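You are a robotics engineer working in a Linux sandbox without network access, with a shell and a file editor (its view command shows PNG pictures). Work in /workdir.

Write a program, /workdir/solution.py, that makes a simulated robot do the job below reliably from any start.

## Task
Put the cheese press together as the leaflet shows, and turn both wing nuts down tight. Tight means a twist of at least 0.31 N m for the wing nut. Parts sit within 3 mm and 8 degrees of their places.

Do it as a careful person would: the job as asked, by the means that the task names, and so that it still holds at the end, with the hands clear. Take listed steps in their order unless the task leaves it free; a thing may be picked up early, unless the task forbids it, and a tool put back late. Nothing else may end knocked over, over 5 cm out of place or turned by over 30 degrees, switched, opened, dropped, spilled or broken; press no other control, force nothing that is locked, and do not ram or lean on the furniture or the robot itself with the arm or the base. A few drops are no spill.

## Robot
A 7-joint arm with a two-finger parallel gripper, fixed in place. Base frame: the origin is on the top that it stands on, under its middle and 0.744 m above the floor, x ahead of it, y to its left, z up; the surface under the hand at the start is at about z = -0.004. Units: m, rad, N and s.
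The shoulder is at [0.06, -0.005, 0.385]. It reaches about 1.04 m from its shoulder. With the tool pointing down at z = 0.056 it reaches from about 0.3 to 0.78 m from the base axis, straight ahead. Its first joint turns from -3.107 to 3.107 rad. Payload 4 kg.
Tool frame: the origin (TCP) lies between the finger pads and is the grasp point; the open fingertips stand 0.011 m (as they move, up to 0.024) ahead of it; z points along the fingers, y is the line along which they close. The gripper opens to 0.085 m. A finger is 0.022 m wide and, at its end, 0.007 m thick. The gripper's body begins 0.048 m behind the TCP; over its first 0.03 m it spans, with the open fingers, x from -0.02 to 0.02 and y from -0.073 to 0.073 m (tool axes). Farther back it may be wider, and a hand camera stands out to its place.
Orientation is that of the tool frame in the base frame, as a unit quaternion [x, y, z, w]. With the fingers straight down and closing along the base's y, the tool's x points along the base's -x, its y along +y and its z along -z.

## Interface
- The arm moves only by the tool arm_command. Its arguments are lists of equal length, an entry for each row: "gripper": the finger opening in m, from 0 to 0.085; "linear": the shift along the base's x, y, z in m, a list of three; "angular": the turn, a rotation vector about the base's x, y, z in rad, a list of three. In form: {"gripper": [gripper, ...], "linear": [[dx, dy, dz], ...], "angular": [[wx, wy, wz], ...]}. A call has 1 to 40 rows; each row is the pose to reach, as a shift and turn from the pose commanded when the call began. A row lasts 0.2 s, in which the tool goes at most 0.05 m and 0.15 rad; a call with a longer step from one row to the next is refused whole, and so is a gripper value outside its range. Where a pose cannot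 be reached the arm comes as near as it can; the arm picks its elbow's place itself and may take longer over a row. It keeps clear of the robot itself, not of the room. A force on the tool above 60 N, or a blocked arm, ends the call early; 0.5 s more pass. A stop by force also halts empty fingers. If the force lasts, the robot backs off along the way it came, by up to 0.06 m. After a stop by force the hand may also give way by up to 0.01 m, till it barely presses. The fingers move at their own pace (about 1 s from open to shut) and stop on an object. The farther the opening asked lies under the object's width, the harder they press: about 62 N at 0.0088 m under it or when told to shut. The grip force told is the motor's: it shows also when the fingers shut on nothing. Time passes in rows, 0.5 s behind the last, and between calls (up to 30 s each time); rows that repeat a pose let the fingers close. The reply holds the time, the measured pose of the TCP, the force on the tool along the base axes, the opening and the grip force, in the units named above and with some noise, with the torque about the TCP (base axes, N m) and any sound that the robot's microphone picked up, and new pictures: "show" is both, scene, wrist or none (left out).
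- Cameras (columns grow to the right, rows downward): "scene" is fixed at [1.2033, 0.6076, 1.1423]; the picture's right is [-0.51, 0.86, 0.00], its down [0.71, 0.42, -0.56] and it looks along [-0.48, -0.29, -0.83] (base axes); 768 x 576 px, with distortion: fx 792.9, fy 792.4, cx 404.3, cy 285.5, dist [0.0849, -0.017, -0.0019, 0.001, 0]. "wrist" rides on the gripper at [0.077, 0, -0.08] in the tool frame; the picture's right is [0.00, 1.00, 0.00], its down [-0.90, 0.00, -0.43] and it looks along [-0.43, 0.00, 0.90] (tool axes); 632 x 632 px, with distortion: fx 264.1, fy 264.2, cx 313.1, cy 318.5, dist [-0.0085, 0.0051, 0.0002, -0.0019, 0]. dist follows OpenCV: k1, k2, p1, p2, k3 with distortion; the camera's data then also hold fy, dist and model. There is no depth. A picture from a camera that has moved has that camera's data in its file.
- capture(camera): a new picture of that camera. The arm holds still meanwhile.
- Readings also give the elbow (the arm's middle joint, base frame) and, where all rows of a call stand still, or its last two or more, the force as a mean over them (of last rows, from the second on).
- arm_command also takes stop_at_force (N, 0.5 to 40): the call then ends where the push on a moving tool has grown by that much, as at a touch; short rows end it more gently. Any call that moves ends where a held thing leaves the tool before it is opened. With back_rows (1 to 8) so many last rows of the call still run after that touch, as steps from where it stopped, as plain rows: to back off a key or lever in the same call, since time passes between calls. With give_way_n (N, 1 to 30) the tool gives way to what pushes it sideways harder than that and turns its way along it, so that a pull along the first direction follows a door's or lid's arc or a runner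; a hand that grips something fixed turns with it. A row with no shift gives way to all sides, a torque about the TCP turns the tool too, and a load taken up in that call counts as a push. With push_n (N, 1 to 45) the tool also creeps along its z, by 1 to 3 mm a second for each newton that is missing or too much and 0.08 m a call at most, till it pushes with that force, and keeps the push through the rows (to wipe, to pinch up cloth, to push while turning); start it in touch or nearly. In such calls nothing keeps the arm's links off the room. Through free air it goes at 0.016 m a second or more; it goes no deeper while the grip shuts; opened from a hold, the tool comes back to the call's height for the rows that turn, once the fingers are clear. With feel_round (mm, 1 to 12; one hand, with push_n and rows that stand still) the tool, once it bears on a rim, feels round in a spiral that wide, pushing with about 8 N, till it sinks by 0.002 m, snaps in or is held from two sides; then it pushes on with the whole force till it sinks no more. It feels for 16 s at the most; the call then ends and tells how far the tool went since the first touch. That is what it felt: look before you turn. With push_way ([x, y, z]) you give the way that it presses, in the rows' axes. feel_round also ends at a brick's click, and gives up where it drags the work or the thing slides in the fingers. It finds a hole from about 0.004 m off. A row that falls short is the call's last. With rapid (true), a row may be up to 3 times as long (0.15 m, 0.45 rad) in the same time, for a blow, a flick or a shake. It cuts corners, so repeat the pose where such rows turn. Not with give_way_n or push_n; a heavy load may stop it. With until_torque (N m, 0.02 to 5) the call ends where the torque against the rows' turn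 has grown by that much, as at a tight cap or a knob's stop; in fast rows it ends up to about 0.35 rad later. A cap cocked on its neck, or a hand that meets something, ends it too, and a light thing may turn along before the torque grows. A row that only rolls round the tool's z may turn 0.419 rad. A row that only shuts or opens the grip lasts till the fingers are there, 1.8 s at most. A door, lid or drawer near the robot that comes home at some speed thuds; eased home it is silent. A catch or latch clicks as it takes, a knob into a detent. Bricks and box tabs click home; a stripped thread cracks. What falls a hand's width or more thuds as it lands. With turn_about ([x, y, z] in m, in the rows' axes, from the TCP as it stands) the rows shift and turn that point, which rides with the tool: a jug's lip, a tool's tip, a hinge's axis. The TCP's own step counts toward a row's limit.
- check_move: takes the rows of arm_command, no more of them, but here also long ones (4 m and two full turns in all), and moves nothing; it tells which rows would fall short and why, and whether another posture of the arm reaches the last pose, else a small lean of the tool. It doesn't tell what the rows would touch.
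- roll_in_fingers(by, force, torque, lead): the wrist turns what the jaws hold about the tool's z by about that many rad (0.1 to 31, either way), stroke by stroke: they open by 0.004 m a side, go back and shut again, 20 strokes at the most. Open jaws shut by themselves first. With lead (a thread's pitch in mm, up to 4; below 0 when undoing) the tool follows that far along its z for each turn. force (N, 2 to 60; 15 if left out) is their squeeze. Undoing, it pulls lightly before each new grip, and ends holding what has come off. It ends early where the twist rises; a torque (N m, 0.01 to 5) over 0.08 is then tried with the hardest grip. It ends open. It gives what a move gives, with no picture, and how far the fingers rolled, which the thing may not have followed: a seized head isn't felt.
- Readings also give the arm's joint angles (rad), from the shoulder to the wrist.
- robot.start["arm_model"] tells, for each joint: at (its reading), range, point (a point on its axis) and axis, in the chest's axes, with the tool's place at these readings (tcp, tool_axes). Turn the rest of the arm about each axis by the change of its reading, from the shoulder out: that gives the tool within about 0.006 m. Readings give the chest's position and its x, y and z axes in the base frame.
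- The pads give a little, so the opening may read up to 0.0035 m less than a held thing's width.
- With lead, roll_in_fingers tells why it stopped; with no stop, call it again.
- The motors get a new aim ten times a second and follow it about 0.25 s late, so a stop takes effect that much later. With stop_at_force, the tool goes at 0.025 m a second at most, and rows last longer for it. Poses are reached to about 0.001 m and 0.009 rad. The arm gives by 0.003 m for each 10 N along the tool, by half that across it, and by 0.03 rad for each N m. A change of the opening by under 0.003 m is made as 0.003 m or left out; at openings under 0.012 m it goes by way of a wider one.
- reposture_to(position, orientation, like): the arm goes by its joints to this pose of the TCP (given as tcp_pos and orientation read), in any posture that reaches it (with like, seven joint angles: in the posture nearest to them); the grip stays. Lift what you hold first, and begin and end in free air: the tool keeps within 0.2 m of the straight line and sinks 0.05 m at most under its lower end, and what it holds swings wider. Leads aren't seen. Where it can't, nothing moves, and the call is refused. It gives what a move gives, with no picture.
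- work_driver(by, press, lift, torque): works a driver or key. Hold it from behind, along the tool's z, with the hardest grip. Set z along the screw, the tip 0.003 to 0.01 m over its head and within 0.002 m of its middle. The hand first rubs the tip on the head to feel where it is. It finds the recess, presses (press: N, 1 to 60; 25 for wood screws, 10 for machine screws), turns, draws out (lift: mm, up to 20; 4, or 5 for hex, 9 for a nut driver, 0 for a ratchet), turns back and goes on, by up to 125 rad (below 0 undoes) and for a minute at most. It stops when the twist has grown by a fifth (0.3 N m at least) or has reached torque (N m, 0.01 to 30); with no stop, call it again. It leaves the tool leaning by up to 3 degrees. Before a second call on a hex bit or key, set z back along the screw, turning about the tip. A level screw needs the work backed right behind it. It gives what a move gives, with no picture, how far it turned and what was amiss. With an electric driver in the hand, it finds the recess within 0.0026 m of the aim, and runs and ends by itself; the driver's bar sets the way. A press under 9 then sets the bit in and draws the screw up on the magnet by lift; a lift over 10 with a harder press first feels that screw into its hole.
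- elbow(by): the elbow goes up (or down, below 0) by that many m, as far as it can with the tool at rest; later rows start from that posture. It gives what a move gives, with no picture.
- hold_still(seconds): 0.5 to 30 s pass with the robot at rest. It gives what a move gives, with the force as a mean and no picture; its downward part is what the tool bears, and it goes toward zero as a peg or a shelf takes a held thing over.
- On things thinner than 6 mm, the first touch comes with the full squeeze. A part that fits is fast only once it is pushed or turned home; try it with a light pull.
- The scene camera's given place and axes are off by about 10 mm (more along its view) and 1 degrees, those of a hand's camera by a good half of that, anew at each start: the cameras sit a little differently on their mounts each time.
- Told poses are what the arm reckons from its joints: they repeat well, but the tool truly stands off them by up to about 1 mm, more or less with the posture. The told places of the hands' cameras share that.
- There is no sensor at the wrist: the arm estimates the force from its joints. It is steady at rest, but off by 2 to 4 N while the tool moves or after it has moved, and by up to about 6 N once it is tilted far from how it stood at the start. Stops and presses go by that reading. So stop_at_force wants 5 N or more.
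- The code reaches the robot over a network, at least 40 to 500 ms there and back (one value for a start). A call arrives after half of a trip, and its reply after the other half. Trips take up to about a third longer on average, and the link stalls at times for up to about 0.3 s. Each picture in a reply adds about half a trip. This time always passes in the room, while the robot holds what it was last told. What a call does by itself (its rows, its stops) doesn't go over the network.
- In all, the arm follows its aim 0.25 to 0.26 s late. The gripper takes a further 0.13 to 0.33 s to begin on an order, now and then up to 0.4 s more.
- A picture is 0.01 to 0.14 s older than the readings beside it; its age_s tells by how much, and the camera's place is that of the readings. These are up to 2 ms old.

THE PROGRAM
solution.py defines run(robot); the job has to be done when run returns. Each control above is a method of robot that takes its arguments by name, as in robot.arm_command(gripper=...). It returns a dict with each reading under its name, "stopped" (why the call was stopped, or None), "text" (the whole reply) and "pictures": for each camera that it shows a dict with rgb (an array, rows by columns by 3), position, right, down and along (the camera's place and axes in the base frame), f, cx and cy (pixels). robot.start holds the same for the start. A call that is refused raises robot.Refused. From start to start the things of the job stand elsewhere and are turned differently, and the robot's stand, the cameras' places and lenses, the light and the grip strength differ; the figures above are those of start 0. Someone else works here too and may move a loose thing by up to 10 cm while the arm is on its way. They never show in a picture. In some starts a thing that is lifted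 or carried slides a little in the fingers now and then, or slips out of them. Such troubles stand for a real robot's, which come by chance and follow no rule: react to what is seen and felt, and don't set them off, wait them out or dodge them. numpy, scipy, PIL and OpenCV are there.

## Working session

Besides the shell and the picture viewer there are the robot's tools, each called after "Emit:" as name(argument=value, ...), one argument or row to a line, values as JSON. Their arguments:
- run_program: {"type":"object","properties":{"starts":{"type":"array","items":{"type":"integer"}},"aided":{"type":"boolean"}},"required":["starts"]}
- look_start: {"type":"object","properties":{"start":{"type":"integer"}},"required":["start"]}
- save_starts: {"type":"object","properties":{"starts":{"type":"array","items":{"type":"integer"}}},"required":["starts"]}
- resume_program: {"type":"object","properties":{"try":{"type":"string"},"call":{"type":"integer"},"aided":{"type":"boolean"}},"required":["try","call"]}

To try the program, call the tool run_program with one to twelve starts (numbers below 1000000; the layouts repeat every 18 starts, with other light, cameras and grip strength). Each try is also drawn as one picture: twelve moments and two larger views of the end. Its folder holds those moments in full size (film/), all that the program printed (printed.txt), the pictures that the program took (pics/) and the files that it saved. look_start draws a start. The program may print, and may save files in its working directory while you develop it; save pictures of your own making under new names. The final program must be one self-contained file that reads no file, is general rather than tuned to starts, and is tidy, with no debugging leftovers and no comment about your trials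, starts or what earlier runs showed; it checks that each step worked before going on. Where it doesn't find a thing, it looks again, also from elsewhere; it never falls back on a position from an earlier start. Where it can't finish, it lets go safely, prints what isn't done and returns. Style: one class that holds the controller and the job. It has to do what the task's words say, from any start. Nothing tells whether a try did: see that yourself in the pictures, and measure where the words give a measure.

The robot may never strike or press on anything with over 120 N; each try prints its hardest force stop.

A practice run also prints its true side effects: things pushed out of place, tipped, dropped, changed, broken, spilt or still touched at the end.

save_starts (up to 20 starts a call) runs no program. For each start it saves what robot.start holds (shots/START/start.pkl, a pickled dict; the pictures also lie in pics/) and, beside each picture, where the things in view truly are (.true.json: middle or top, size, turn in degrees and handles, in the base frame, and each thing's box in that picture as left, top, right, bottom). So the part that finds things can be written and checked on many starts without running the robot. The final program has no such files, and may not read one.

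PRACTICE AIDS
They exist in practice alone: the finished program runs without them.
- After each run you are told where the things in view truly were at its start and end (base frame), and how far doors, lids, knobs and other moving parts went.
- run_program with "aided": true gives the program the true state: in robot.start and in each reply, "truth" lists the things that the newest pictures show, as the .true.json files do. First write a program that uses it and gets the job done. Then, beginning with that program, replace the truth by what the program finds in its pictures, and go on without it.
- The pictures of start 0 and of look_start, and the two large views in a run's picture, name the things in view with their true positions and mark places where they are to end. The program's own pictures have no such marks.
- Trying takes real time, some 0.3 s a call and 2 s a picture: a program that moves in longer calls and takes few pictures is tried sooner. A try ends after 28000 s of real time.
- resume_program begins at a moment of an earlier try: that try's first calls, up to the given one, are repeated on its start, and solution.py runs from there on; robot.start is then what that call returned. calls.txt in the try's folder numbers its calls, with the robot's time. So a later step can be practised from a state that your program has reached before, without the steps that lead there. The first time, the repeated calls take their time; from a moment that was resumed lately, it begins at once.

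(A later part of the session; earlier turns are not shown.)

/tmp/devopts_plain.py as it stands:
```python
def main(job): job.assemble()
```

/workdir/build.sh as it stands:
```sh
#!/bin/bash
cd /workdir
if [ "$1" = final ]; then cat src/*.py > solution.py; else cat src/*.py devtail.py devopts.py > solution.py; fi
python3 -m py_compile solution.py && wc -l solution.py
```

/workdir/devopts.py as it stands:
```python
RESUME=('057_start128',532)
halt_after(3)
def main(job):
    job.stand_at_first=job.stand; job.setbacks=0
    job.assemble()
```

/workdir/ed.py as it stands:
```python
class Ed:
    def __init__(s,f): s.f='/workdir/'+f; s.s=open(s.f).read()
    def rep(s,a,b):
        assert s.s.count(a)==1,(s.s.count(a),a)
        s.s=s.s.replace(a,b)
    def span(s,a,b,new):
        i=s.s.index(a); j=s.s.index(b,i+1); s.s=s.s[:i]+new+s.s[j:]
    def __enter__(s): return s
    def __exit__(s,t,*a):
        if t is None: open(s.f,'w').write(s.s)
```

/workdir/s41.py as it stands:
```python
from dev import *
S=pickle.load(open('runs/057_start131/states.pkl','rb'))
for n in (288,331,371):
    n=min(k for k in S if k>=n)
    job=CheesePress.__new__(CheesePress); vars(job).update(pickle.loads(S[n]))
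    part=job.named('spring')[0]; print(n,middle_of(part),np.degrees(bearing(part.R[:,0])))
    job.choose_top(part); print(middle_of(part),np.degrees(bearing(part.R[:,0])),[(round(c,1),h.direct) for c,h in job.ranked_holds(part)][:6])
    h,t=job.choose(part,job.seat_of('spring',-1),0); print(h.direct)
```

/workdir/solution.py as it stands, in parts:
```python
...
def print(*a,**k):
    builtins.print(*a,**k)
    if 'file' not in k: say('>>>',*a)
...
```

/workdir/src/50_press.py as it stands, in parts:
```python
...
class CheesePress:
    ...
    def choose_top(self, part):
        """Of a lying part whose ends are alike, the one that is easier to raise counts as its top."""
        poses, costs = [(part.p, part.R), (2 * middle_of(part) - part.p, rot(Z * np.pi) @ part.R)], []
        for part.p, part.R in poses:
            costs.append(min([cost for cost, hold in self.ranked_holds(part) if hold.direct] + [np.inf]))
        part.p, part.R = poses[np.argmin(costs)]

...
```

```bash
cd /workdir && cp /tmp/devopts_plain.py devopts.py && ./build.sh final && awk 'length>120{print FILENAME": "FNR}' solution.py; python3 - <<'EOF'
import ast,re
src=open('/workdir/solution.py').read(); t=ast.parse(src)
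names=[n.name for n in ast.walk(t) if isinstance(n,(ast.FunctionDef,ast.ClassDef))]+[x.id for n in t.body if isinstance(n,ast.Assign) for g in n.targets for x in ast.walk(g) if isinstance(x,ast.Name)]
print('unused',[n for n in names if len(re.findall(r'\b'+n+r'\b',src))<2])
print([n.name for n in t.body if isinstance(n,ast.ClassDef)])
EOF
grep -n -i "open(\|pickle\|trial\|debug\|truth\|print(" solution.py; sed -n 75,215p src/30_vision.py
```

```text
1923 solution.py
unused ['__init__']
['CheesePress']
1904:                print(f'While letting go: {trouble}.')
1906:        print(f"Not done: {', '.join(left)}.")
1914:                print('The press is put together, and both wing nuts are tight.')
1917:                print(f'Setback: {trouble}.')
    uv = uv.astype(np.float32)
    return cv2.remap(image, uv[..., 0], uv[..., 1], cv2.INTER_LINEAR)


def tones(view, channel):
    """The picture in which edges are sought: its colours, or just how red it is."""
    if channel not in view.cache:
        image = np.sqrt(view.rgb.astype(np.float32) * 255)
        if channel == 'red':
            r, g, _ = cv2.split(cv2.GaussianBlur(view.rgb.astype(np.float32), (0, 0), 0.7))
            image = np.clip((r - g) / (r + g + 10), 0.06, 0.38) * 420
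            image = cv2.morphologyEx(image, cv2.MORPH_CLOSE, cv2.getStructuringElement(cv2.MORPH_ELLIPSE, (5, 5)))
        view.cache[channel] = cv2.GaussianBlur(image, (0, 0), 0.7)
    return view.cache[channel]


def gradient_tensor(image):
    gx, gy = (np.atleast_3d(cv2.Scharr(image, -1, *order, scale=1 / 32)) for order in ((1, 0), (0, 1)))
    return cv2.merge([np.einsum('ijk,ijk->ij', a, b) for a, b in ((gx, gx), (gx, gy), (gy, gy))])


def level_warp(view, image, corner, step, size, z, flags=cv2.INTER_LINEAR):
    """The picture laid on the level plane z: columns run along x, rows along y."""
    plane = np.column_stack([X * step, Y * step, at_height(corner, z) - view.p])
    return cv2.warpPerspective(image, view.K @ view.R.T @ plane, (size, size),
                               flags=flags | cv2.WARP_INVERSE_MAP)


# ---------------------------------------------------------------------------------------------
# Where the hand camera truly sits, from the same marks seen in several pictures
# ---------------------------------------------------------------------------------------------

def landmarks(view):
    """Rays (camera axes) and descriptors of the marks in a picture, found as seen from above."""
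    size, step = 800, view.p[2] / view.K[0, 0]
    corner = view.p + flat(view.R[:, 2]) * 0.2 * view.p[2] - step * size / 2
    grey = level_warp(view, cv2.cvtColor(view.rgb, cv2.COLOR_RGB2GRAY), corner, step, size, 0, cv2.INTER_CUBIC)
    mask = level_warp(view, cv2.erode(view.free, np.ones((15, 15), np.uint8)), corner, step, size, 0)
    sift = cv2.SIFT_create(1500, contrastThreshold=0.015, enable_precise_upscale=True)
    keys, descriptors = sift.detectAndCompute(grey, mask)
    spots = np.array([(*key.pt, 0) for key in keys]).reshape(-1, 3) * step + flat(corner)
    return unit((spots - view.p) @ view.R), descriptors


def matched_rays(views):
    marks = [landmarks(view) for view in views]
    pairs = []
    for (a, (rays_a, marks_a)), (b, (rays_b, marks_b)) in itertools.combinations(zip(views, marks), 2):
        if norm(a.p - b.p) > 0.03 and min(len(rays_a), len(rays_b)) > 10:
            best = [m for m, second in cv2.BFMatcher().knnMatch(marks_a, marks_b, k=2)
                    if m.distance < 0.75 * second.distance]
            if best:
                pairs.append((a, b, rays_a[[m.queryIdx for m in best]], rays_b[[m.trainIdx for m in best]]))
    return pairs


def ray_misses(mount, pairs):
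    """By how many pixels the two rays to each mark pass each other."""
    misses = []
    for a, b, rays_a, rays_b in pairs:
        (pa, axes_a), (pb, axes_b) = mounted(a.told, mount), mounted(b.told, mount)
        da, db = rays_a @ axes_a.T, rays_b @ axes_b.T
        na, nb = np.cross(pb - pa, da), np.cross(pb - pa, db)
        misses.append(a.K[0, 0] * np.sum(na * db, 1) / np.hypot(norm(na), norm(nb)))
    return np.concatenate(misses)


def solve_mount(pairs):
    mount = np.zeros(6)
    for tolerance in (5, 1.5, 0.4):
        mount = least_squares(ray_misses, mount, args=(pairs,), loss='cauchy', f_scale=tolerance,
                              x_scale=0.01).x
    return mount


def triangulated(pairs):
    points = []
    for a, b, rays_a, rays_b in pairs:
        da, db = rays_a @ a.R.T, rays_b @ b.R.T
        across = np.cross(da, db)
        sine = np.maximum(norm(across), 1e-6)
        depth = np.sum(np.cross(b.p - a.p, db) * across, 1) / sine ** 2
        good = (sine > 0.15) & (np.abs(across @ (b.p - a.p)) / sine < 0.002) & (depth > 0.05)
        points.append((a.p + da * depth[:, None])[good])
    return np.vstack(points)


# ---------------------------------------------------------------------------------------------
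# Finding a shape in pictures and fitting its pose
# ---------------------------------------------------------------------------------------------

def channel_of(name):
    return 'red' if name == 'spring' else 'colour'


def visible_edges(part, eye):
    """Points and tangents (base frame) of the part's edges that face a camera at eye."""
    edges, size = KINDS[part.name].edges, part.scale * MM
    sight = (eye - part.p) @ part.R / size - edges[:, :3]
    radius = edges[:, 12:]
    span = np.maximum(norm(sight[:, :2])[:, None], 1e-6)
    toward, sine = sight * [1, 1, 0] / span, np.clip(radius / span, -1, 1)
    points = edges[:, :3] + radius * (toward * sine + np.cross(Z, toward) * np.sqrt(1 - sine ** 2))
    facing = np.maximum(np.sum(edges[:, 6:9] * sight, 1), np.sum(edges[:, 9:12] * sight, 1)) > 0
    shown = np.where(radius[:, 0] == 0, facing, np.abs(sine[:, 0]) < 0.7)
    return part.p + points[shown] @ part.R.T * size, edges[shown, 3:6] @ part.R.T


def slope_across(image, uv, normal, tangent, reach):
    """By how much the picture changes more along the normals than along the tangents, each half pixel."""
    line = uv[:, None] + normal[:, None] * np.arange(-reach - 1, reach + 1.25, 0.5)[:, None]
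    left, middle, right = (np.atleast_3d(sample(image, line + side * tangent[:, None])) for side in (-1, 0, 1))
    level, along = (3 * left + 10 * middle + 3 * right) / 16, (right - left)[:, 2:-2] / 2
    across = (level[:, 4:] - level[:, :-4]) / 2
    return np.sqrt(np.maximum(np.sum(across ** 2 - along ** 2, 2), 0))


def edge_offsets(view, part, reach):
    """For each visible edge sample: its point, its normal in the picture, and the offset and
    strength (0 to 1) of the likeliest picture edge within reach pixels along that normal."""
    points, tangents = visible_edges(part, view.p)
    uv = project(view, points)
    shown = sample(view.free, uv[None])[0] > 0 if len(uv) else np.zeros(0, bool)
    for body in view.screens:
        shown[shown] = distance(body, np.linspace(points[shown], view.p, 60)[1:]).min(0) > 0.001
    if not shown.any():
        return None
    points, uv = points[shown], uv[shown]
    tangent = unit(project(view, points + 1e-4 * tangents[shown]) - uv)
    normal = tangent[:, ::-1] * [-1, 1]
    steps = np.arange(-reach - 0.5, reach + 0.75, 0.5)
    slope = slope_across(tones(view, channel_of(part.name)), uv, normal, tangent, reach + 0.5)
    before, here, after = slope[:, :-2], slope[:, 1:-1], slope[:, 2:]
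    strength = here / (here + 5) * (here >= before) * (here > after)
    rows = np.arange(len(uv))
    best = np.argmax(strength * np.exp(-(steps[1:-1] / reach) ** 2), 1)
    curve = np.minimum((before + after - 2 * here)[rows, best], -1e-6)
    offset = steps[1:-1][best] + np.clip(0.25 * (before - after)[rows, best] / curve, -0.25, 0.25)
    return points, normal, offset, strength[rows, best]
```

```bash
cd /workdir && awk '/# ----- the nuts/{f=1} /# ----- the steps/{f=0} f' src/50_press.py
```

```text
    # ----- the nuts -----

    def roll(self, angle, lift=0.0, lead=0.0, rows=None, **options):
        """Lifts the hand, then turns it about the vertical; tells whether it got through without a stop."""
        (p, axes), angles = self.goal, np.linspace(0, angle, rows or int(np.ceil(abs(angle) / 0.24)) + 1)
        return self.follow([(p + Z * (lift + lead * a), rot(Z * a) @ axes) for a in angles], **options)

    def collar_depth(self):
        """How deep a nut is when it first touches its collar."""
        return self.rod_top() - self.seat_of('nut', 1).p[2] - 0.0005

    def mean_twist(self):
        readings = []
        for _ in range(4):
            self.roll(0)
            readings.append(self.twist)
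        return np.mean(readings)

    def withstands_pull(self):
        """Whether the gripped nut holds the hand back, as that is told to rise bit by bit."""
        (p, axes), z = self.goal, self.p[2]
        for pull in (0.002, 0.003, 0.004):
            self.follow([(at_height(p, z + pull), axes)] * 2)
            is_fast = z + pull - self.p[2] > 0.0014
            if is_fast:
                break
        self.follow([(at_height(p, z), axes)] * 2)
        return is_fast

    def start_nut(self, side, turn):
        """Sets the held nut on its rod and turns it under a light push, till it withstands a light pull."""
        above, last_roll, is_hooked = self.p[2], -np.pi / 2, False
        for shift in [0, 0] + round_about(0.0013, 3):
            if not is_hooked:
                p, axes = self.aim('nut', side, turn)
                self.settle(at_height(p + shift, above), axes)
                self.feel(p + shift - Z * 0.003, axes, step=0.001)
            angle = roll_of(*self.goal) - last_roll
            self.roll(-angle, lift=-0.003 if is_hooked else -0.0012, lead=LEAD)
            if self.withstands_pull():
                self.nuts[side] = started_nut(side, angle)
                return
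            self.roll(angle, lead=LEAD)
            is_hooked, last_roll = self.feel(at_height(self.goal[0], above), self.goal[1], step=0.001), -2.5
        raise RuntimeError("the nut doesn't take on its thread")

    def straddle(self, nut, hold, roll=0.6):
        """Brings the open fingers round a started nut, with the wrist near that roll.
        The picture tells the way to the nut; once that is gauged, its depth tells best how far off it is."""
        from_afar = norm(flat(self.p - nut.part.p)) > 0.01
        if from_afar:
            self.rise_over_press()
            self.opening = hold.open
            p, axes = self.stroke_start(nut, hold, roll)
            self.travel(p + Z * 0.04, axes)
        else:
            self.move(at_height(self.goal[0], self.p[2]))
        view = self.look()
        if from_afar:
            self.check_stand([view])
            nut.part.p = at_height(self.seat_of('nut', nut.side).p, nut.part.p[2])
        seen = upright_nut(nut.part, [view])
        if seen.score < LIKELY:
            raise RuntimeError('the nut is not seen on its rod')
        ray, rise = middle_of(seen) - view.p, (self.thread_top or np.inf) - nut.depth - seen.p[2]
        nut.part = posed(seen, seen.p + ray * rise / ray[2]) if abs(rise) < 0.006 else seen
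        p, axes = self.stroke_start(nut, hold, roll)
        self.swing_to(at_height(p, max(p[2], self.p[2])), axes)
        if self.feel(p, axes, step=0.005) and self.p[2] > p[2] + 0.003:
            raise RuntimeError('the fingers met something beside the nut')

    @staticmethod
    def stroke_start(nut, hold, roll=0.6):
        poses = [tool_pose(nut.part.p, rot(Z * (bearing(nut.part.R[:, 0]) + turn)), hold) for turn in (0, np.pi)]
        return min(poses, key=lambda pose: abs(roll_of(*pose) - roll))

    def stroke(self, nut, hold, angle, torque=0.4):
        """Grips the nut and turns it down till it bears on something."""
        self.close_on(hold, 'nut')
        self.roll(0, lift=-hold.press, rows=2)
        yaw = bearing(self.R[:, 0])
        is_free = self.roll(-angle, lead=LEAD, rows=ROWS, until_torque=torque)
        turned = wrap(yaw - bearing(self.R[:, 0]) - angle / 2) + angle / 2
        nut.depth += turned * LEAD
        nut.part = posed(nut.part, nut.part.p - Z * turned * LEAD, rot(-Z * turned) @ nut.part.R)
        nut.bears = not (is_free and self.is_gripping(hold))

    def wind(self, torque):
        """Winds the wrist against a nut at its stop; tells whether the reading soon came to that torque."""
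        self.roll(0, lift=self.p[2] - self.hold.press - self.goal[0][2])
        for _ in range(18):
            if self.twist > torque and self.mean_twist() > torque:
                return True
            self.roll(-0.008)
        return False

    def gauge(self, nut):
        """The height at which the nut stands, found by setting the fingertips on its wings."""
        hold, k = turning_holds(self.stand.scale)[0], self.stand.scale * MM
        self.straddle(nut, hold)
        (p, axes), opening = self.goal, 22 * k
        above = KINDS['nut'].height * k + fingertip(opening)
        self.move(at_height(p, nut.part.p[2] + above + 0.008))
        self.set_fingers(opening)
        self.feel(at_height(p, nut.part.p[2] + above - 0.008), axes, step=0.0015)
        self.roll(0, lift=-hold.press, rows=2)
        height = self.p[2] - above
        if abs(height - nut.part.p[2]) > 0.007:
            raise RuntimeError("the nut's wings are not felt where they are seen")
        self.move(self.p + Z * 0.005)
        self.set_fingers(hold.open)
        return height

    def run_down(self, nut, depth):
        """Turns a started nut down, by half turns at most, till it is that deep or comes to a stop."""
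        hold, _ = turning_holds(self.stand.scale)
        self.straddle(nut, hold)
        nut.bears = False
        while nut.depth < depth - 0.0001 and not nut.bears:
            p, axes = self.stroke_start(nut, hold)
            self.roll(roll_of(p, axes) - roll_of(*self.goal), lift=p[2] - self.goal[0][2])
            self.stroke(nut, hold, min(roll_of(p, axes) + np.pi / 2, (depth - nut.depth) / LEAD))
            self.let_go()

    def slacken(self, nut, depth):
        """Turns the nut back till it is free, and no deeper than that."""
        _, hold = turning_holds(self.stand.scale)
        for _ in range(max(2, round((nut.depth - depth) / (2 * LEAD)))):
            self.straddle(nut, hold, -1.0)
            self.stroke(nut, hold, -2.0, 1.2)
            self.let_go()

    def tighten(self, nut, depth):
        """Turns the nut down to that depth, or till it bears well over the twist that is asked for.
        An early stop that yields doesn't count: it hints at a caught top bar."""
        _, hold = turning_holds(self.stand.scale)
        soft_stops, aim = 0, 2 * TIGHT
        for _ in range(12):
            if not nut.bears and nut.depth < depth - 0.0001:
                self.run_down(nut, depth)
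            if not nut.bears:
                return
            self.straddle(nut, hold)
            idle = self.mean_twist()
            self.stroke(nut, hold, 0.8)
            if not nut.bears:
                self.let_go()
                continue
            is_firm = self.wind(idle + aim) or nut.depth > self.collar_depth() + 0.0006
            nut.twist = self.mean_twist()
            self.let_go()
            nut.twist -= self.mean_twist()
            if is_firm and nut.twist > 1.4 * TIGHT:
                return
            soft_stops, aim = soft_stops + (not is_firm), aim + 0.08
            if soft_stops > 1:
                break
        raise RuntimeError("a nut doesn't come tight")

    def grip_top_bar(self):
        """Grips the fitted bar by its middle; gives the bar and the tool's pose."""
        bar = self.seat_of('top bar', 0)
        hold = make_hold(bar, GRIPS[bar.name], bar.p[2] - 0.004, middle_of(bar), pointing_down(bearing(bar.R[:, 0])))
        p, axes = tool_pose(bar.p, rot(Z * self.best_turn(bar, hold)[0]) @ bar.R, hold)
        self.rise_over_press()
        self.opening = hold.open
        self.travel(p + Z * 0.03, axes)
        if self.feel(p, axes) and self.p[2] > p[2] + 0.003:
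            raise RuntimeError('the fingers met something beside the top bar')
        self.close_on(hold, bar.name)
        return bar, p, axes

    def centre_top_bar(self):
        """Off the middle, the bar may be caught where the rods' threads end and their shanks begin."""
        bar, p, axes = self.grip_top_bar()
        self.follow([self.find_middle(bar, p - Z * 0.002, axes)] * 2)
        self.let_go()

    def has_stand_strayed(self):
        """On a slippery table the stand goes along with the nuts."""
        self.rise_over_press()
        self.check_stand(self.inspect(middle_of(self.seat_of('top bar', 0))))
        first = self.stand_at_first
        return norm(rotvec(first.R @ self.stand.R.T)) > 0.3 or norm(first.p - self.stand.p) > 0.03

    def slide_stand_back(self):
        first = self.stand_at_first
        _, p, axes = self.grip_top_bar()
        self.feel(p + first.p - self.stand.p, first.R @ self.stand.R.T @ axes, step=0.001, force=15)
        turn = rot(Z * rotvec(self.R @ axes.T)[2])
        self.stand, self.stand_views = posed(self.stand, self.stand.p + flat(self.p - p), turn @ self.stand.R), []
        self.let_go()

    def tighten_nuts(self):
        """Turns the nuts down in step, so that the bars stay level, till both are found still tight."""
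        nuts = [self.nuts[-1], self.nuts[1]]
        clear = self.collar_depth() - 0.0024
        heights = [self.gauge(nut) for nut in nuts]
        self.thread_top = self.thread_top or min(height + nut.depth for nut, height in zip(nuts, heights))
        for nut, height in zip(nuts, heights):
            nut.depth = self.thread_top - height
            if nut.bears or nut.depth > clear:
                self.slacken(nut, clear)
        self.centre_top_bar()
        for half_turns, nut in enumerate(nuts * 5, 1):
            if not nut.bears:
                self.tighten(nut, clear + half_turns * np.pi * LEAD)
        still_tight, may_slide = 0, True
        for nut in nuts * 5:
            depth = nut.depth
            self.tighten(nut, depth + 0.002)
            still_tight = still_tight + 1 if clear < nut.depth < depth + 0.6 * LEAD else 0
            if still_tight == 2 and may_slide and self.has_stand_strayed():
                self.slide_stand_back()
                still_tight, may_slide = 0, False
            if still_tight == 2:
                self.rise_over_press()
                return
        raise RuntimeError("the nuts don't stay tight on their collars")
```

```bash
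cd /workdir && PYTHONPATH=. python3 - <<'EOF'
from ed import Ed
with Ed('src/50_press.py') as e:
    e.rep("""        for part.p, part.R in poses:
""","""        for pose in poses:
            part.p, part.R = pose
""")
EOF
python3 s41.py | grep -x "True\|False"; ./build.sh final && cp solution.py /tmp/final_b.py && rm -rf /tmp/src_bak7 && cp -r src /tmp/src_bak7; df -h /workdir | tail -1
```

```text
False
True
True
1924 solution.py
/dev/vda        252G   14G   68G  17% /
```

Emit:
run_program(
  starts=[136,137,138,139,140,141,142,143],
)

```text
start 136: the program ran to its end; ended at 2008 s after 889 calls; force stops 0; side effects: none; picture: runs/064_start136/film.png
truly, at the start (base frame, m): cheese press stand middle [0.397, 0.02, 0.098], turned -175.0 degrees; whey pan middle [0.591, 0.083, 0.007], turned -175.0 degrees; cheese mould middle [0.602, -0.045, 0.031], turned 4.0 degrees; follower disc middle [0.722, -0.025, 0.022], turned -175.0 degrees; pusher block middle [0.7, 0.069, 0.04], turned -94.0 degrees; pressure bar middle [0.818, 0.108, 0.006], turned -83.0 degrees; top bar middle [0.748, -0.129, 0.002], turned 2.0 degrees; coil spring middle [0.529, -0.13, 0.016], turned -27.0 degrees; thrust collar middle [0.765, 0.063, 0.002], turned 66.0 degrees; coil spring middle [0.797, -0.046, 0.016], turned -109.0 degrees; thrust collar middle [0.591, 0.083, 0.005], turned 95.0 degrees; wing nut middle [0.698, -0.087, 0.009], turned 5.0 degrees; wing nut middle [0.71, 0.146, 0.004], turned 120.0 degrees
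truly, at the end (base frame, m): cheese press stand middle [0.398, 0.028, 0.098], turned 179.0 degrees; whey pan middle [0.398, 0.028, 0.036], turned 169.0 degrees; cheese mould middle [0.398, 0.028, 0.064], turned -13.0 degrees; follower disc middle [0.398, 0.028, 0.059], turned -176.0 degrees; pusher block middle [0.397, 0.028, 0.084], turned -141.0 degrees; pressure bar middle [0.398, 0.028, 0.125], turned 179.0 degrees; top bar middle [0.398, 0.029, 0.176], turned -1.0 degrees; coil spring middle [0.488, 0.027, 0.152], turned 2.0 degrees; thrust collar middle [0.307, 0.031, 0.186], turned 66.0 degrees; coil spring middle [0.308, 0.031, 0.153], turned 145.0 degrees; thrust collar middle [0.488, 0.027, 0.185], turned 49.0 degrees; wing nut middle [0.308, 0.03, 0.201], turned -76.0 degrees; wing nut middle [0.488, 0.026, 0.201], turned 124.0 degrees; cheese press leaflet middle [0.407, -0.28, 0.126], turned -174.0 degrees
The press is put together, and both wing nuts are tight.

start 137: the program ran to its end; ended at 1806 s after 770 calls; force stops 0; side effects: none; picture: runs/064_start137/film.png
truly, at the start (base frame, m): cheese press stand middle [0.422, 0.037, 0.101], turned 178.0 degrees; whey pan middle [0.623, 0.076, 0.009], turned 178.0 degrees; cheese mould middle [0.623, -0.087, 0.034], turned 4.0 degrees; follower disc middle [0.74, -0.047, 0.025], turned 178.0 degrees; pusher block middle [0.723, 0.054, 0.042], turned -92.0 degrees; pressure bar middle [0.862, 0.013, 0.008], turned 77.0 degrees; top bar middle [0.801, -0.159, 0.005], turned -6.0 degrees; coil spring middle [0.772, 0.081, 0.019], turned -16.0 degrees; thrust collar middle [0.794, 0.039, 0.004], turned 86.0 degrees; coil spring middle [0.779, -0.112, 0.019], turned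 -93.0 degrees; thrust collar middle [0.623, 0.076, 0.008], turned 88.0 degrees; wing nut middle [0.461, -0.096, 0.007], turned 167.0 degrees; wing nut middle [0.732, 0.013, 0.011], turned 178.0 degrees
truly, at the end (base frame, m): cheese press stand middle [0.423, 0.036, 0.101], turned 178.0 degrees; whey pan middle [0.422, 0.036, 0.039], turned 177.0 degrees; cheese mould middle [0.422, 0.036, 0.067], turned 31.0 degrees; follower disc middle [0.422, 0.036, 0.061], turned -123.0 degrees; pusher block middle [0.422, 0.036, 0.087], turned -48.0 degrees; pressure bar middle [0.422, 0.036, 0.128], turned -2.0 degrees; top bar middle [0.423, 0.037, 0.18], turned -2.0 degrees; coil spring middle [0.333, 0.04, 0.156], turned 107.0 degrees; thrust collar middle [0.513, 0.034, 0.189], turned 69.0 degrees; coil spring middle [0.513, 0.034, 0.156], turned -73.0 degrees; thrust collar middle [0.332, 0.039, 0.189], turned 115.0 degrees; wing nut middle [0.332, 0.039, 0.204], turned 73.0 degrees; wing nut middle [0.513, 0.034, 0.204], turned -117.0 degrees; cheese press leaflet middle [0.386, -0.261, 0.124], turned 174.0 degrees
The press is put together, and both wing nuts are tight.

start 138: the program ran to its end; ended at 2178 s after 877 calls; force stops 0; side effects: none; picture: runs/064_start138/film.png
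truly, at the start (base frame, m): cheese press stand middle [0.385, 0.086, 0.103], turned 177.0 degrees; whey pan middle [0.587, 0.121, 0.008], turned 177.0 degrees; cheese mould middle [0.573, -0.026, 0.034], turned 0.0 degrees; follower disc middle [0.701, -0.005, 0.024], turned 87.0 degrees; pusher block middle [0.686, 0.096, 0.042], turned -93.0 degrees; pressure bar middle [0.827, 0.136, 0.007], turned 91.0 degrees; top bar middle [0.747, -0.121, 0.003], turned -2.0 degrees; coil spring middle [0.749, 0.085, 0.018], turned -130.0 degrees; thrust collar middle [0.817, -0.043, 0.002], turned 17.0 degrees; coil spring middle [0.751, -0.07, 0.018], turned -89.0 degrees; thrust collar middle [0.587, 0.121, 0.006], turned 87.0 degrees; wing nut middle [0.668, -0.063, 0.01], turned -3.0 degrees; wing nut middle [0.702, 0.147, 0.005], turned 11.0 degrees; cheese press leaflet middle [0.363, -0.217, 0.123], turned 177.0 degrees
truly, at the end (base frame, m): cheese press stand middle [0.387, 0.086, 0.103], turned 177.0 degrees; whey pan middle [0.387, 0.087, 0.038], turned 175.0 degrees; cheese mould middle [0.388, 0.086, 0.068], turned 28.0 degrees; follower disc middle [0.387, 0.086, 0.062], turned 70.0 degrees; pusher block middle [0.387, 0.086, 0.089], turned -65.0 degrees; pressure bar middle [0.386, 0.087, 0.132], turned -3.0 degrees; top bar middle [0.386, 0.086, 0.186], turned -3.0 degrees; coil spring middle [0.292, 0.09, 0.161], turned -118.0 degrees; thrust collar middle [0.481, 0.081, 0.195], turned 15.0 degrees; coil spring middle [0.481, 0.081, 0.161], turned 13.0 degrees; thrust collar middle [0.292, 0.09, 0.195], turned 75.0 degrees; wing nut middle [0.292, 0.091, 0.211], turned -57.0 degrees; wing nut middle [0.481, 0.082, 0.211], turned -133.0 degrees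; cheese press leaflet middle [0.363, -0.217, 0.123], turned 177.0 degrees
Setback: the pressure bar slipped out of the fingers.
The press is put together, and both wing nuts are tight.

start 139: the program ran to its end; ended at 1950 s after 838 calls; force stops 0; side effects: none; picture: runs/064_start139/film.png
truly, at the start (base frame, m): cheese press stand middle [0.374, 0.086, 0.102], turned -179.0 degrees; whey pan middle [0.573, 0.134, 0.008], turned -179.0 degrees; cheese mould middle [0.574, -0.003, 0.033], turned 4.0 degrees; follower disc middle [0.695, 0.016, 0.024], turned -179.0 degrees; pusher block middle [0.68, 0.167, 0.042], turned -6.0 degrees; pressure bar middle [0.813, 0.11, 0.007], turned 91.0 degrees; top bar middle [0.728, -0.111, 0.003], turned 4.0 degrees; coil spring middle [0.766, 0.049, 0.018], turned 105.0 degrees; thrust collar middle [0.416, -0.05, 0.002], turned -87.0 degrees; coil spring middle [0.758, 0.182, 0.018], turned -110.0 degrees; thrust collar middle [0.573, 0.134, 0.006], turned 91.0 degrees; wing nut middle [0.343, -0.045, 0.005], turned 91.0 degrees; wing nut middle [0.7, 0.084, 0.01], turned 177.0 degrees; cheese press leaflet middle [0.376, -0.228, 0.127], turned -179.0 degrees
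truly, at the end (base frame, m): cheese press stand middle [0.374, 0.085, 0.102], turned -179.0 degrees; whey pan middle [0.374, 0.084, 0.038], turned 152.0 degrees; cheese mould middle [0.375, 0.084, 0.067], turned 33.0 degrees; follower disc middle [0.375, 0.085, 0.061], turned -133.0 degrees; pusher block middle [0.375, 0.085, 0.088], turned 25.0 degrees; pressure bar middle [0.374, 0.085, 0.131], turned 1.0 degrees; top bar middle [0.374, 0.085, 0.184], turned 1.0 degrees; coil spring middle [0.468, 0.087, 0.16], turned 136.0 degrees; thrust collar middle [0.468, 0.087, 0.193], turned -28.0 degrees; coil spring middle [0.281, 0.083, 0.159], turned 11.0 degrees; thrust collar middle [0.28, 0.083, 0.193], turned 112.0 degrees; wing nut middle [0.468, 0.087, 0.21], turned -119.0 degrees; wing nut middle [0.281, 0.084, 0.209], turned 121.0 degrees; cheese press leaflet middle [0.376, -0.228, 0.127], turned -179.0 degrees
Setback: the nut is no longer where it was.
Setback: the nut slipped out of the fingers.
The press is put together, and both wing nuts are tight.

start 140: the program ran to its end; ended at 1895 s after 773 calls; force stops 0; side effects: none; picture: runs/064_start140/film.png
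truly, at the start (base frame, m): cheese press stand middle [0.395, 0.078, 0.094], turned -178.0 degrees; whey pan middle [0.594, 0.129, 0.003], turned -178.0 degrees; cheese mould middle [0.593, -0.003, 0.028], turned -3.0 degrees; follower disc middle [0.71, -0.005, 0.019], turned 172.0 degrees; pusher block middle [0.694, 0.112, 0.036], turned -88.0 degrees; pressure bar middle [0.816, 0.068, 0.002], turned 94.0 degrees; top bar middle [0.765, -0.092, -0.002], turned -2.0 degrees; coil spring middle [0.776, 0.054, 0.012], turned 92.0 degrees; thrust collar middle [0.756, 0.099, -0.002], turned 92.0 degrees; coil spring middle [0.745, 0.142, 0.012], turned -39.0 degrees; thrust collar middle [0.594, 0.129, 0.002], turned 92.0 degrees; wing nut middle [0.441, -0.071, 0.001], turned -92.0 degrees; wing nut middle [0.705, 0.072, 0.005], turned -178.0 degrees
truly, at the end (base frame, m): cheese press stand middle [0.395, 0.079, 0.094], turned -179.0 degrees; whey pan middle [0.394, 0.079, 0.032], turned -177.0 degrees; cheese mould middle [0.395, 0.079, 0.06], turned 29.0 degrees; follower disc middle [0.395, 0.079, 0.055], turned -142.0 degrees; pusher block middle [0.394, 0.079, 0.08], turned -57.0 degrees; pressure bar middle [0.394, 0.079, 0.121], turned -179.0 degrees; top bar middle [0.395, 0.078, 0.172], turned 1.0 degrees; coil spring middle [0.305, 0.077, 0.149], turned 63.0 degrees; thrust collar middle [0.305, 0.077, 0.181], turned 62.0 degrees; coil spring middle [0.485, 0.08, 0.149], turned 51.0 degrees; thrust collar middle [0.485, 0.08, 0.181], turned 143.0 degrees; wing nut middle [0.485, 0.08, 0.197], turned 60.0 degrees; wing nut middle [0.305, 0.077, 0.197], turned -66.0 degrees; cheese press leaflet middle [0.391, -0.225, 0.117], turned -176.0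 degrees
The press is put together, and both wing nuts are tight.

start 141: the program ran to its end; ended at 2044 s after 818 calls; force stops 0; side effects: none; picture: runs/064_start141/film.png
truly, at the start (base frame, m): cheese press stand middle [0.39, 0.065, 0.097], turned -179.0 degrees; whey pan middle [0.591, 0.096, 0.008], turned -180.0 degrees; cheese mould middle [0.596, -0.041, 0.032], turned 2.0 degrees; follower disc middle [0.711, -0.003, 0.024], turned -179.0 degrees; pusher block middle [0.689, 0.097, 0.04], turned -179.0 degrees; pressure bar middle [0.828, 0.095, 0.007], turned -85.0 degrees; top bar middle [0.72, -0.123, 0.004], turned -3.0 degrees; coil spring middle [0.738, 0.165, 0.018], turned 43.0 degrees; thrust collar middle [0.682, 0.15, 0.003], turned -65.0 degrees; coil spring middle [0.779, -0.004, 0.018], turned -101.0 degrees; thrust collar middle [0.591, 0.096, 0.007], turned 90.0 degrees; wing nut middle [0.763, 0.088, 0.006], turned 168.0 degrees; wing nut middle [0.7, 0.057, 0.01], turned -179.0 degrees; cheese press leaflet middle [0.392, -0.232, 0.123], turned 174.0 degrees
truly, at the end (base frame, m): cheese press stand middle [0.39, 0.068, 0.097], turned 179.0 degrees; whey pan middle [0.39, 0.069, 0.036], turned 164.0 degrees; cheese mould middle [0.39, 0.068, 0.064], turned 30.0 degrees; follower disc middle [0.391, 0.068, 0.058], turned -135.0 degrees; pusher block middle [0.39, 0.068, 0.083], turned -135.0 degrees; pressure bar middle [0.39, 0.068, 0.123], turned 179.0 degrees; top bar middle [0.39, 0.069, 0.173], turned -1.0 degrees; coil spring middle [0.478, 0.067, 0.15], turned 42.0 degrees; thrust collar middle [0.302, 0.069, 0.182], turned -81.0 degrees; coil spring middle [0.303, 0.07, 0.15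], turned 167.0 degrees; thrust collar middle [0.477, 0.067, 0.182], turned 87.0 degrees; wing nut middle [0.303, 0.069, 0.197], turned -55.0 degrees; wing nut middle [0.478, 0.067, 0.197], turned 124.0 degrees; cheese press leaflet middle [0.392, -0.232, 0.123], turned 174.0 degrees
The press is put together, and both wing nuts are tight.

start 142: the program ran to its end; ended at 2160 s after 830 calls; force stops 0; side effects: none; picture: runs/064_start142/film.png
truly, at the start (base frame, m): cheese press stand middle [0.305, 0.261, 0.09], turned -137.0 degrees; whey pan middle [0.42, 0.431, 0.001], turned -137.0 degrees; cheese mould middle [0.507, 0.338, 0.025], turned 47.0 degrees; follower disc middle [0.589, 0.425, 0.016], turned -137.0 degrees; pusher block middle [0.471, 0.536, 0.033], turned -135.0 degrees; pressure bar middle [0.743, 0.408, 0.0], turned -58.0 degrees; top bar middle [0.604, 0.304, -0.004], turned -139.0 degrees; coil spring middle [0.542, 0.496, 0.01], turned 170.0 degrees; thrust collar middle [0.522, 0.575, -0.005], turned 79.0 degrees; coil spring middle [0.645, 0.395, 0.01], turned -47.0 degrees; thrust collar middle [0.42, 0.431, -0.001], turned 133.0 degrees; wing nut middle [0.609, 0.361, 0.002], turned 43.0 degrees; wing nut middle [0.617, 0.518, -0.002], turned 25.0 degrees
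truly, at the end (base frame, m): cheese press stand middle [0.303, 0.261, 0.09], turned -137.0 degrees; whey pan middle [0.302, 0.261, 0.029], turned -154.0 degrees; cheese mould middle [0.302, 0.261, 0.056], turned 75.0 degrees; follower disc middle [0.302, 0.261, 0.051], turned -49.0 degrees; pusher block middle [0.302, 0.261, 0.076], turned -107.0 degrees; pressure bar middle [0.302, 0.26, 0.116], turned 43.0 degrees; top bar middle [0.303, 0.261, 0.166], turned -137.0 degrees; coil spring middle [0.367, 0.321, 0.143], turned 169.0 degrees; thrust collar middle [0.238, 0.201, 0.175], turned 17.0 degrees; coil spring middle [0.238, 0.201, 0.143], turned -50.0 degrees; thrust collar middle [0.367, 0.321, 0.175], turned 174.0 degrees; wing nut middle [0.368, 0.321, 0.19], turned 69.0 degrees; wing nut middle [0.238, 0.201, 0.191], turned -37.0 degrees; cheese press leaflet middle [0.52, 0.042, 0.115], turned -137.0 degrees
The press is put together, and both wing nuts are tight.

start 143: the program ran to its end; ended at 1747 s after 804 calls; force stops 0; side effects: none; picture: runs/064_start143/film.png
truly, at the start (base frame, m): cheese press stand middle [0.331, 0.209, 0.1], turned -129.0 degrees; whey pan middle [0.422, 0.393, 0.009], turned 141.0 degrees; cheese mould middle [0.525, 0.303, 0.034], turned 53.0 degrees; follower disc middle [0.591, 0.41, 0.025], turned 141.0 degrees; pusher block middle [0.501, 0.458, 0.042], turned -39.0 degrees; pressure bar middle [0.62, 0.541, 0.008], turned 156.0 degrees; top bar middle [0.72, 0.364, 0.004], turned 34.0 degrees; coil spring middle [0.475, 0.514, 0.018], turned -6.0 degrees; thrust collar middle [0.537, 0.186, 0.004], turned -89.0 degrees; coil spring middle [0.496, 0.543, 0.018], turned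 139.0 degrees; thrust collar middle [0.422, 0.393, 0.007], turned 141.0 degrees; wing nut middle [0.618, 0.349, 0.011], turned 51.0 degrees; wing nut middle [0.538, 0.44, 0.011], turned -129.0 degrees
truly, at the end (base frame, m): cheese press stand middle [0.331, 0.209, 0.1], turned -129.0 degrees; whey pan middle [0.331, 0.209, 0.038], turned 131.0 degrees; cheese mould middle [0.332, 0.209, 0.066], turned 43.0 degrees; follower disc middle [0.332, 0.209, 0.061], turned 146.0 degrees; pusher block middle [0.333, 0.209, 0.086], turned -108.0 degrees; pressure bar middle [0.332, 0.209, 0.128], turned -129.0 degrees; top bar middle [0.332, 0.209, 0.179], turned 51.0 degrees; coil spring middle [0.389, 0.279, 0.155], turned -32.0 degrees; thrust collar middle [0.275, 0.139, 0.187], turned -175.0 degrees; coil spring middle [0.275, 0.139, 0.155], turned 131.0 degrees; thrust collar middle [0.389, 0.279, 0.188], turned -179.0 degrees; wing nut middle [0.274, 0.14, 0.203], turned -164.0 degrees; wing nut middle [0.388, 0.279, 0.203], turned 110.0 degrees; cheese press leaflet middle [0.576, 0.029, 0.128], turned -129.0 degrees
The press is put together, and both wing nuts are tight.
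```

View /workdir/runs/064_start138/film.png

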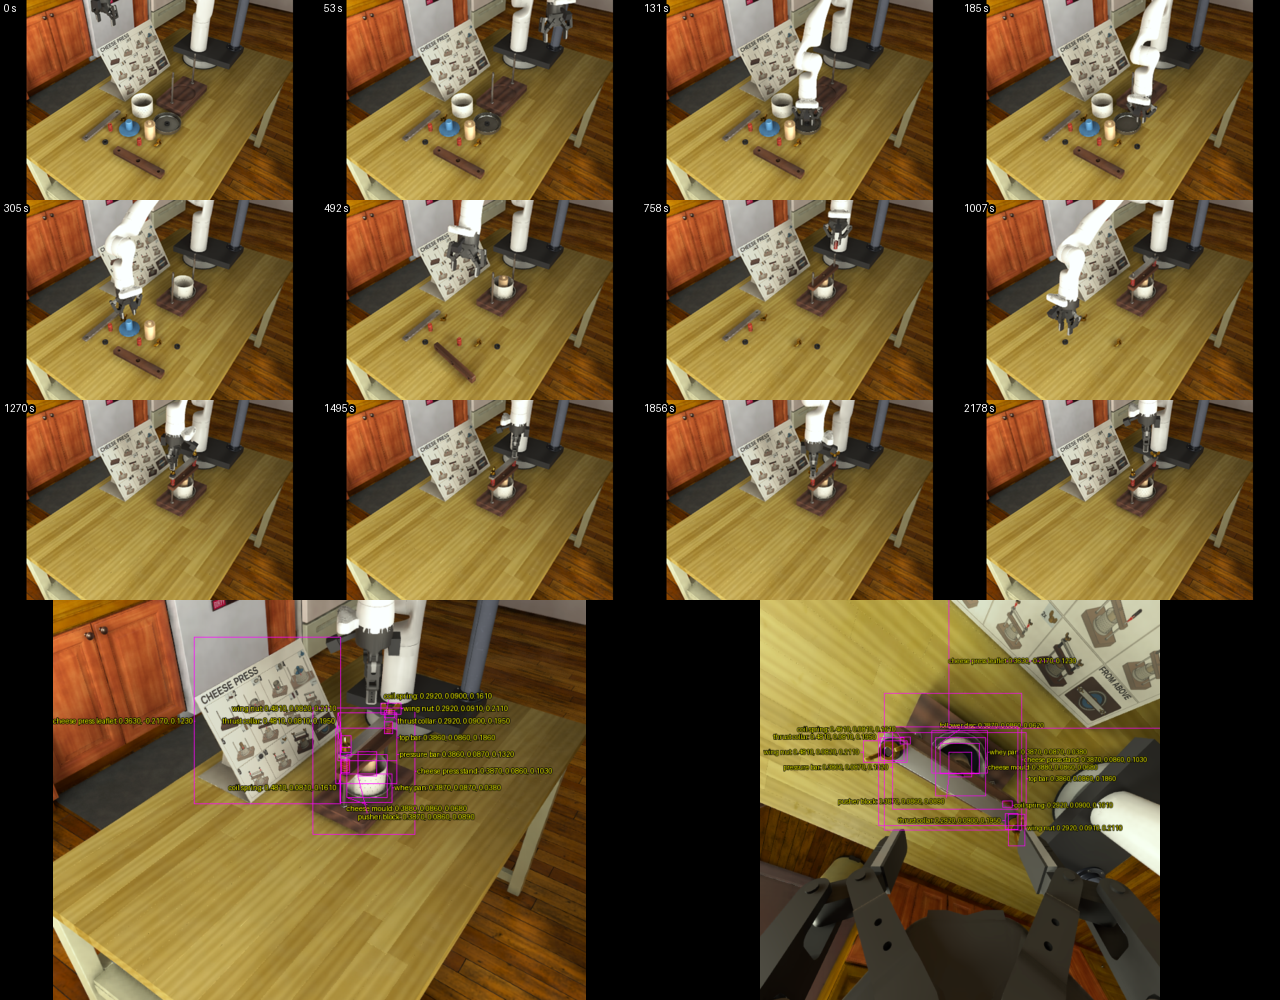

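```bash
cd /workdir && cmp solution.py /tmp/final_b.py && echo same && ls -d runs/06[4-9]*
```

```text
same
runs/064_start136
runs/064_start137
runs/064_start138
runs/064_start139
runs/064_start140
runs/064_start141
runs/064_start142
runs/064_start143
```

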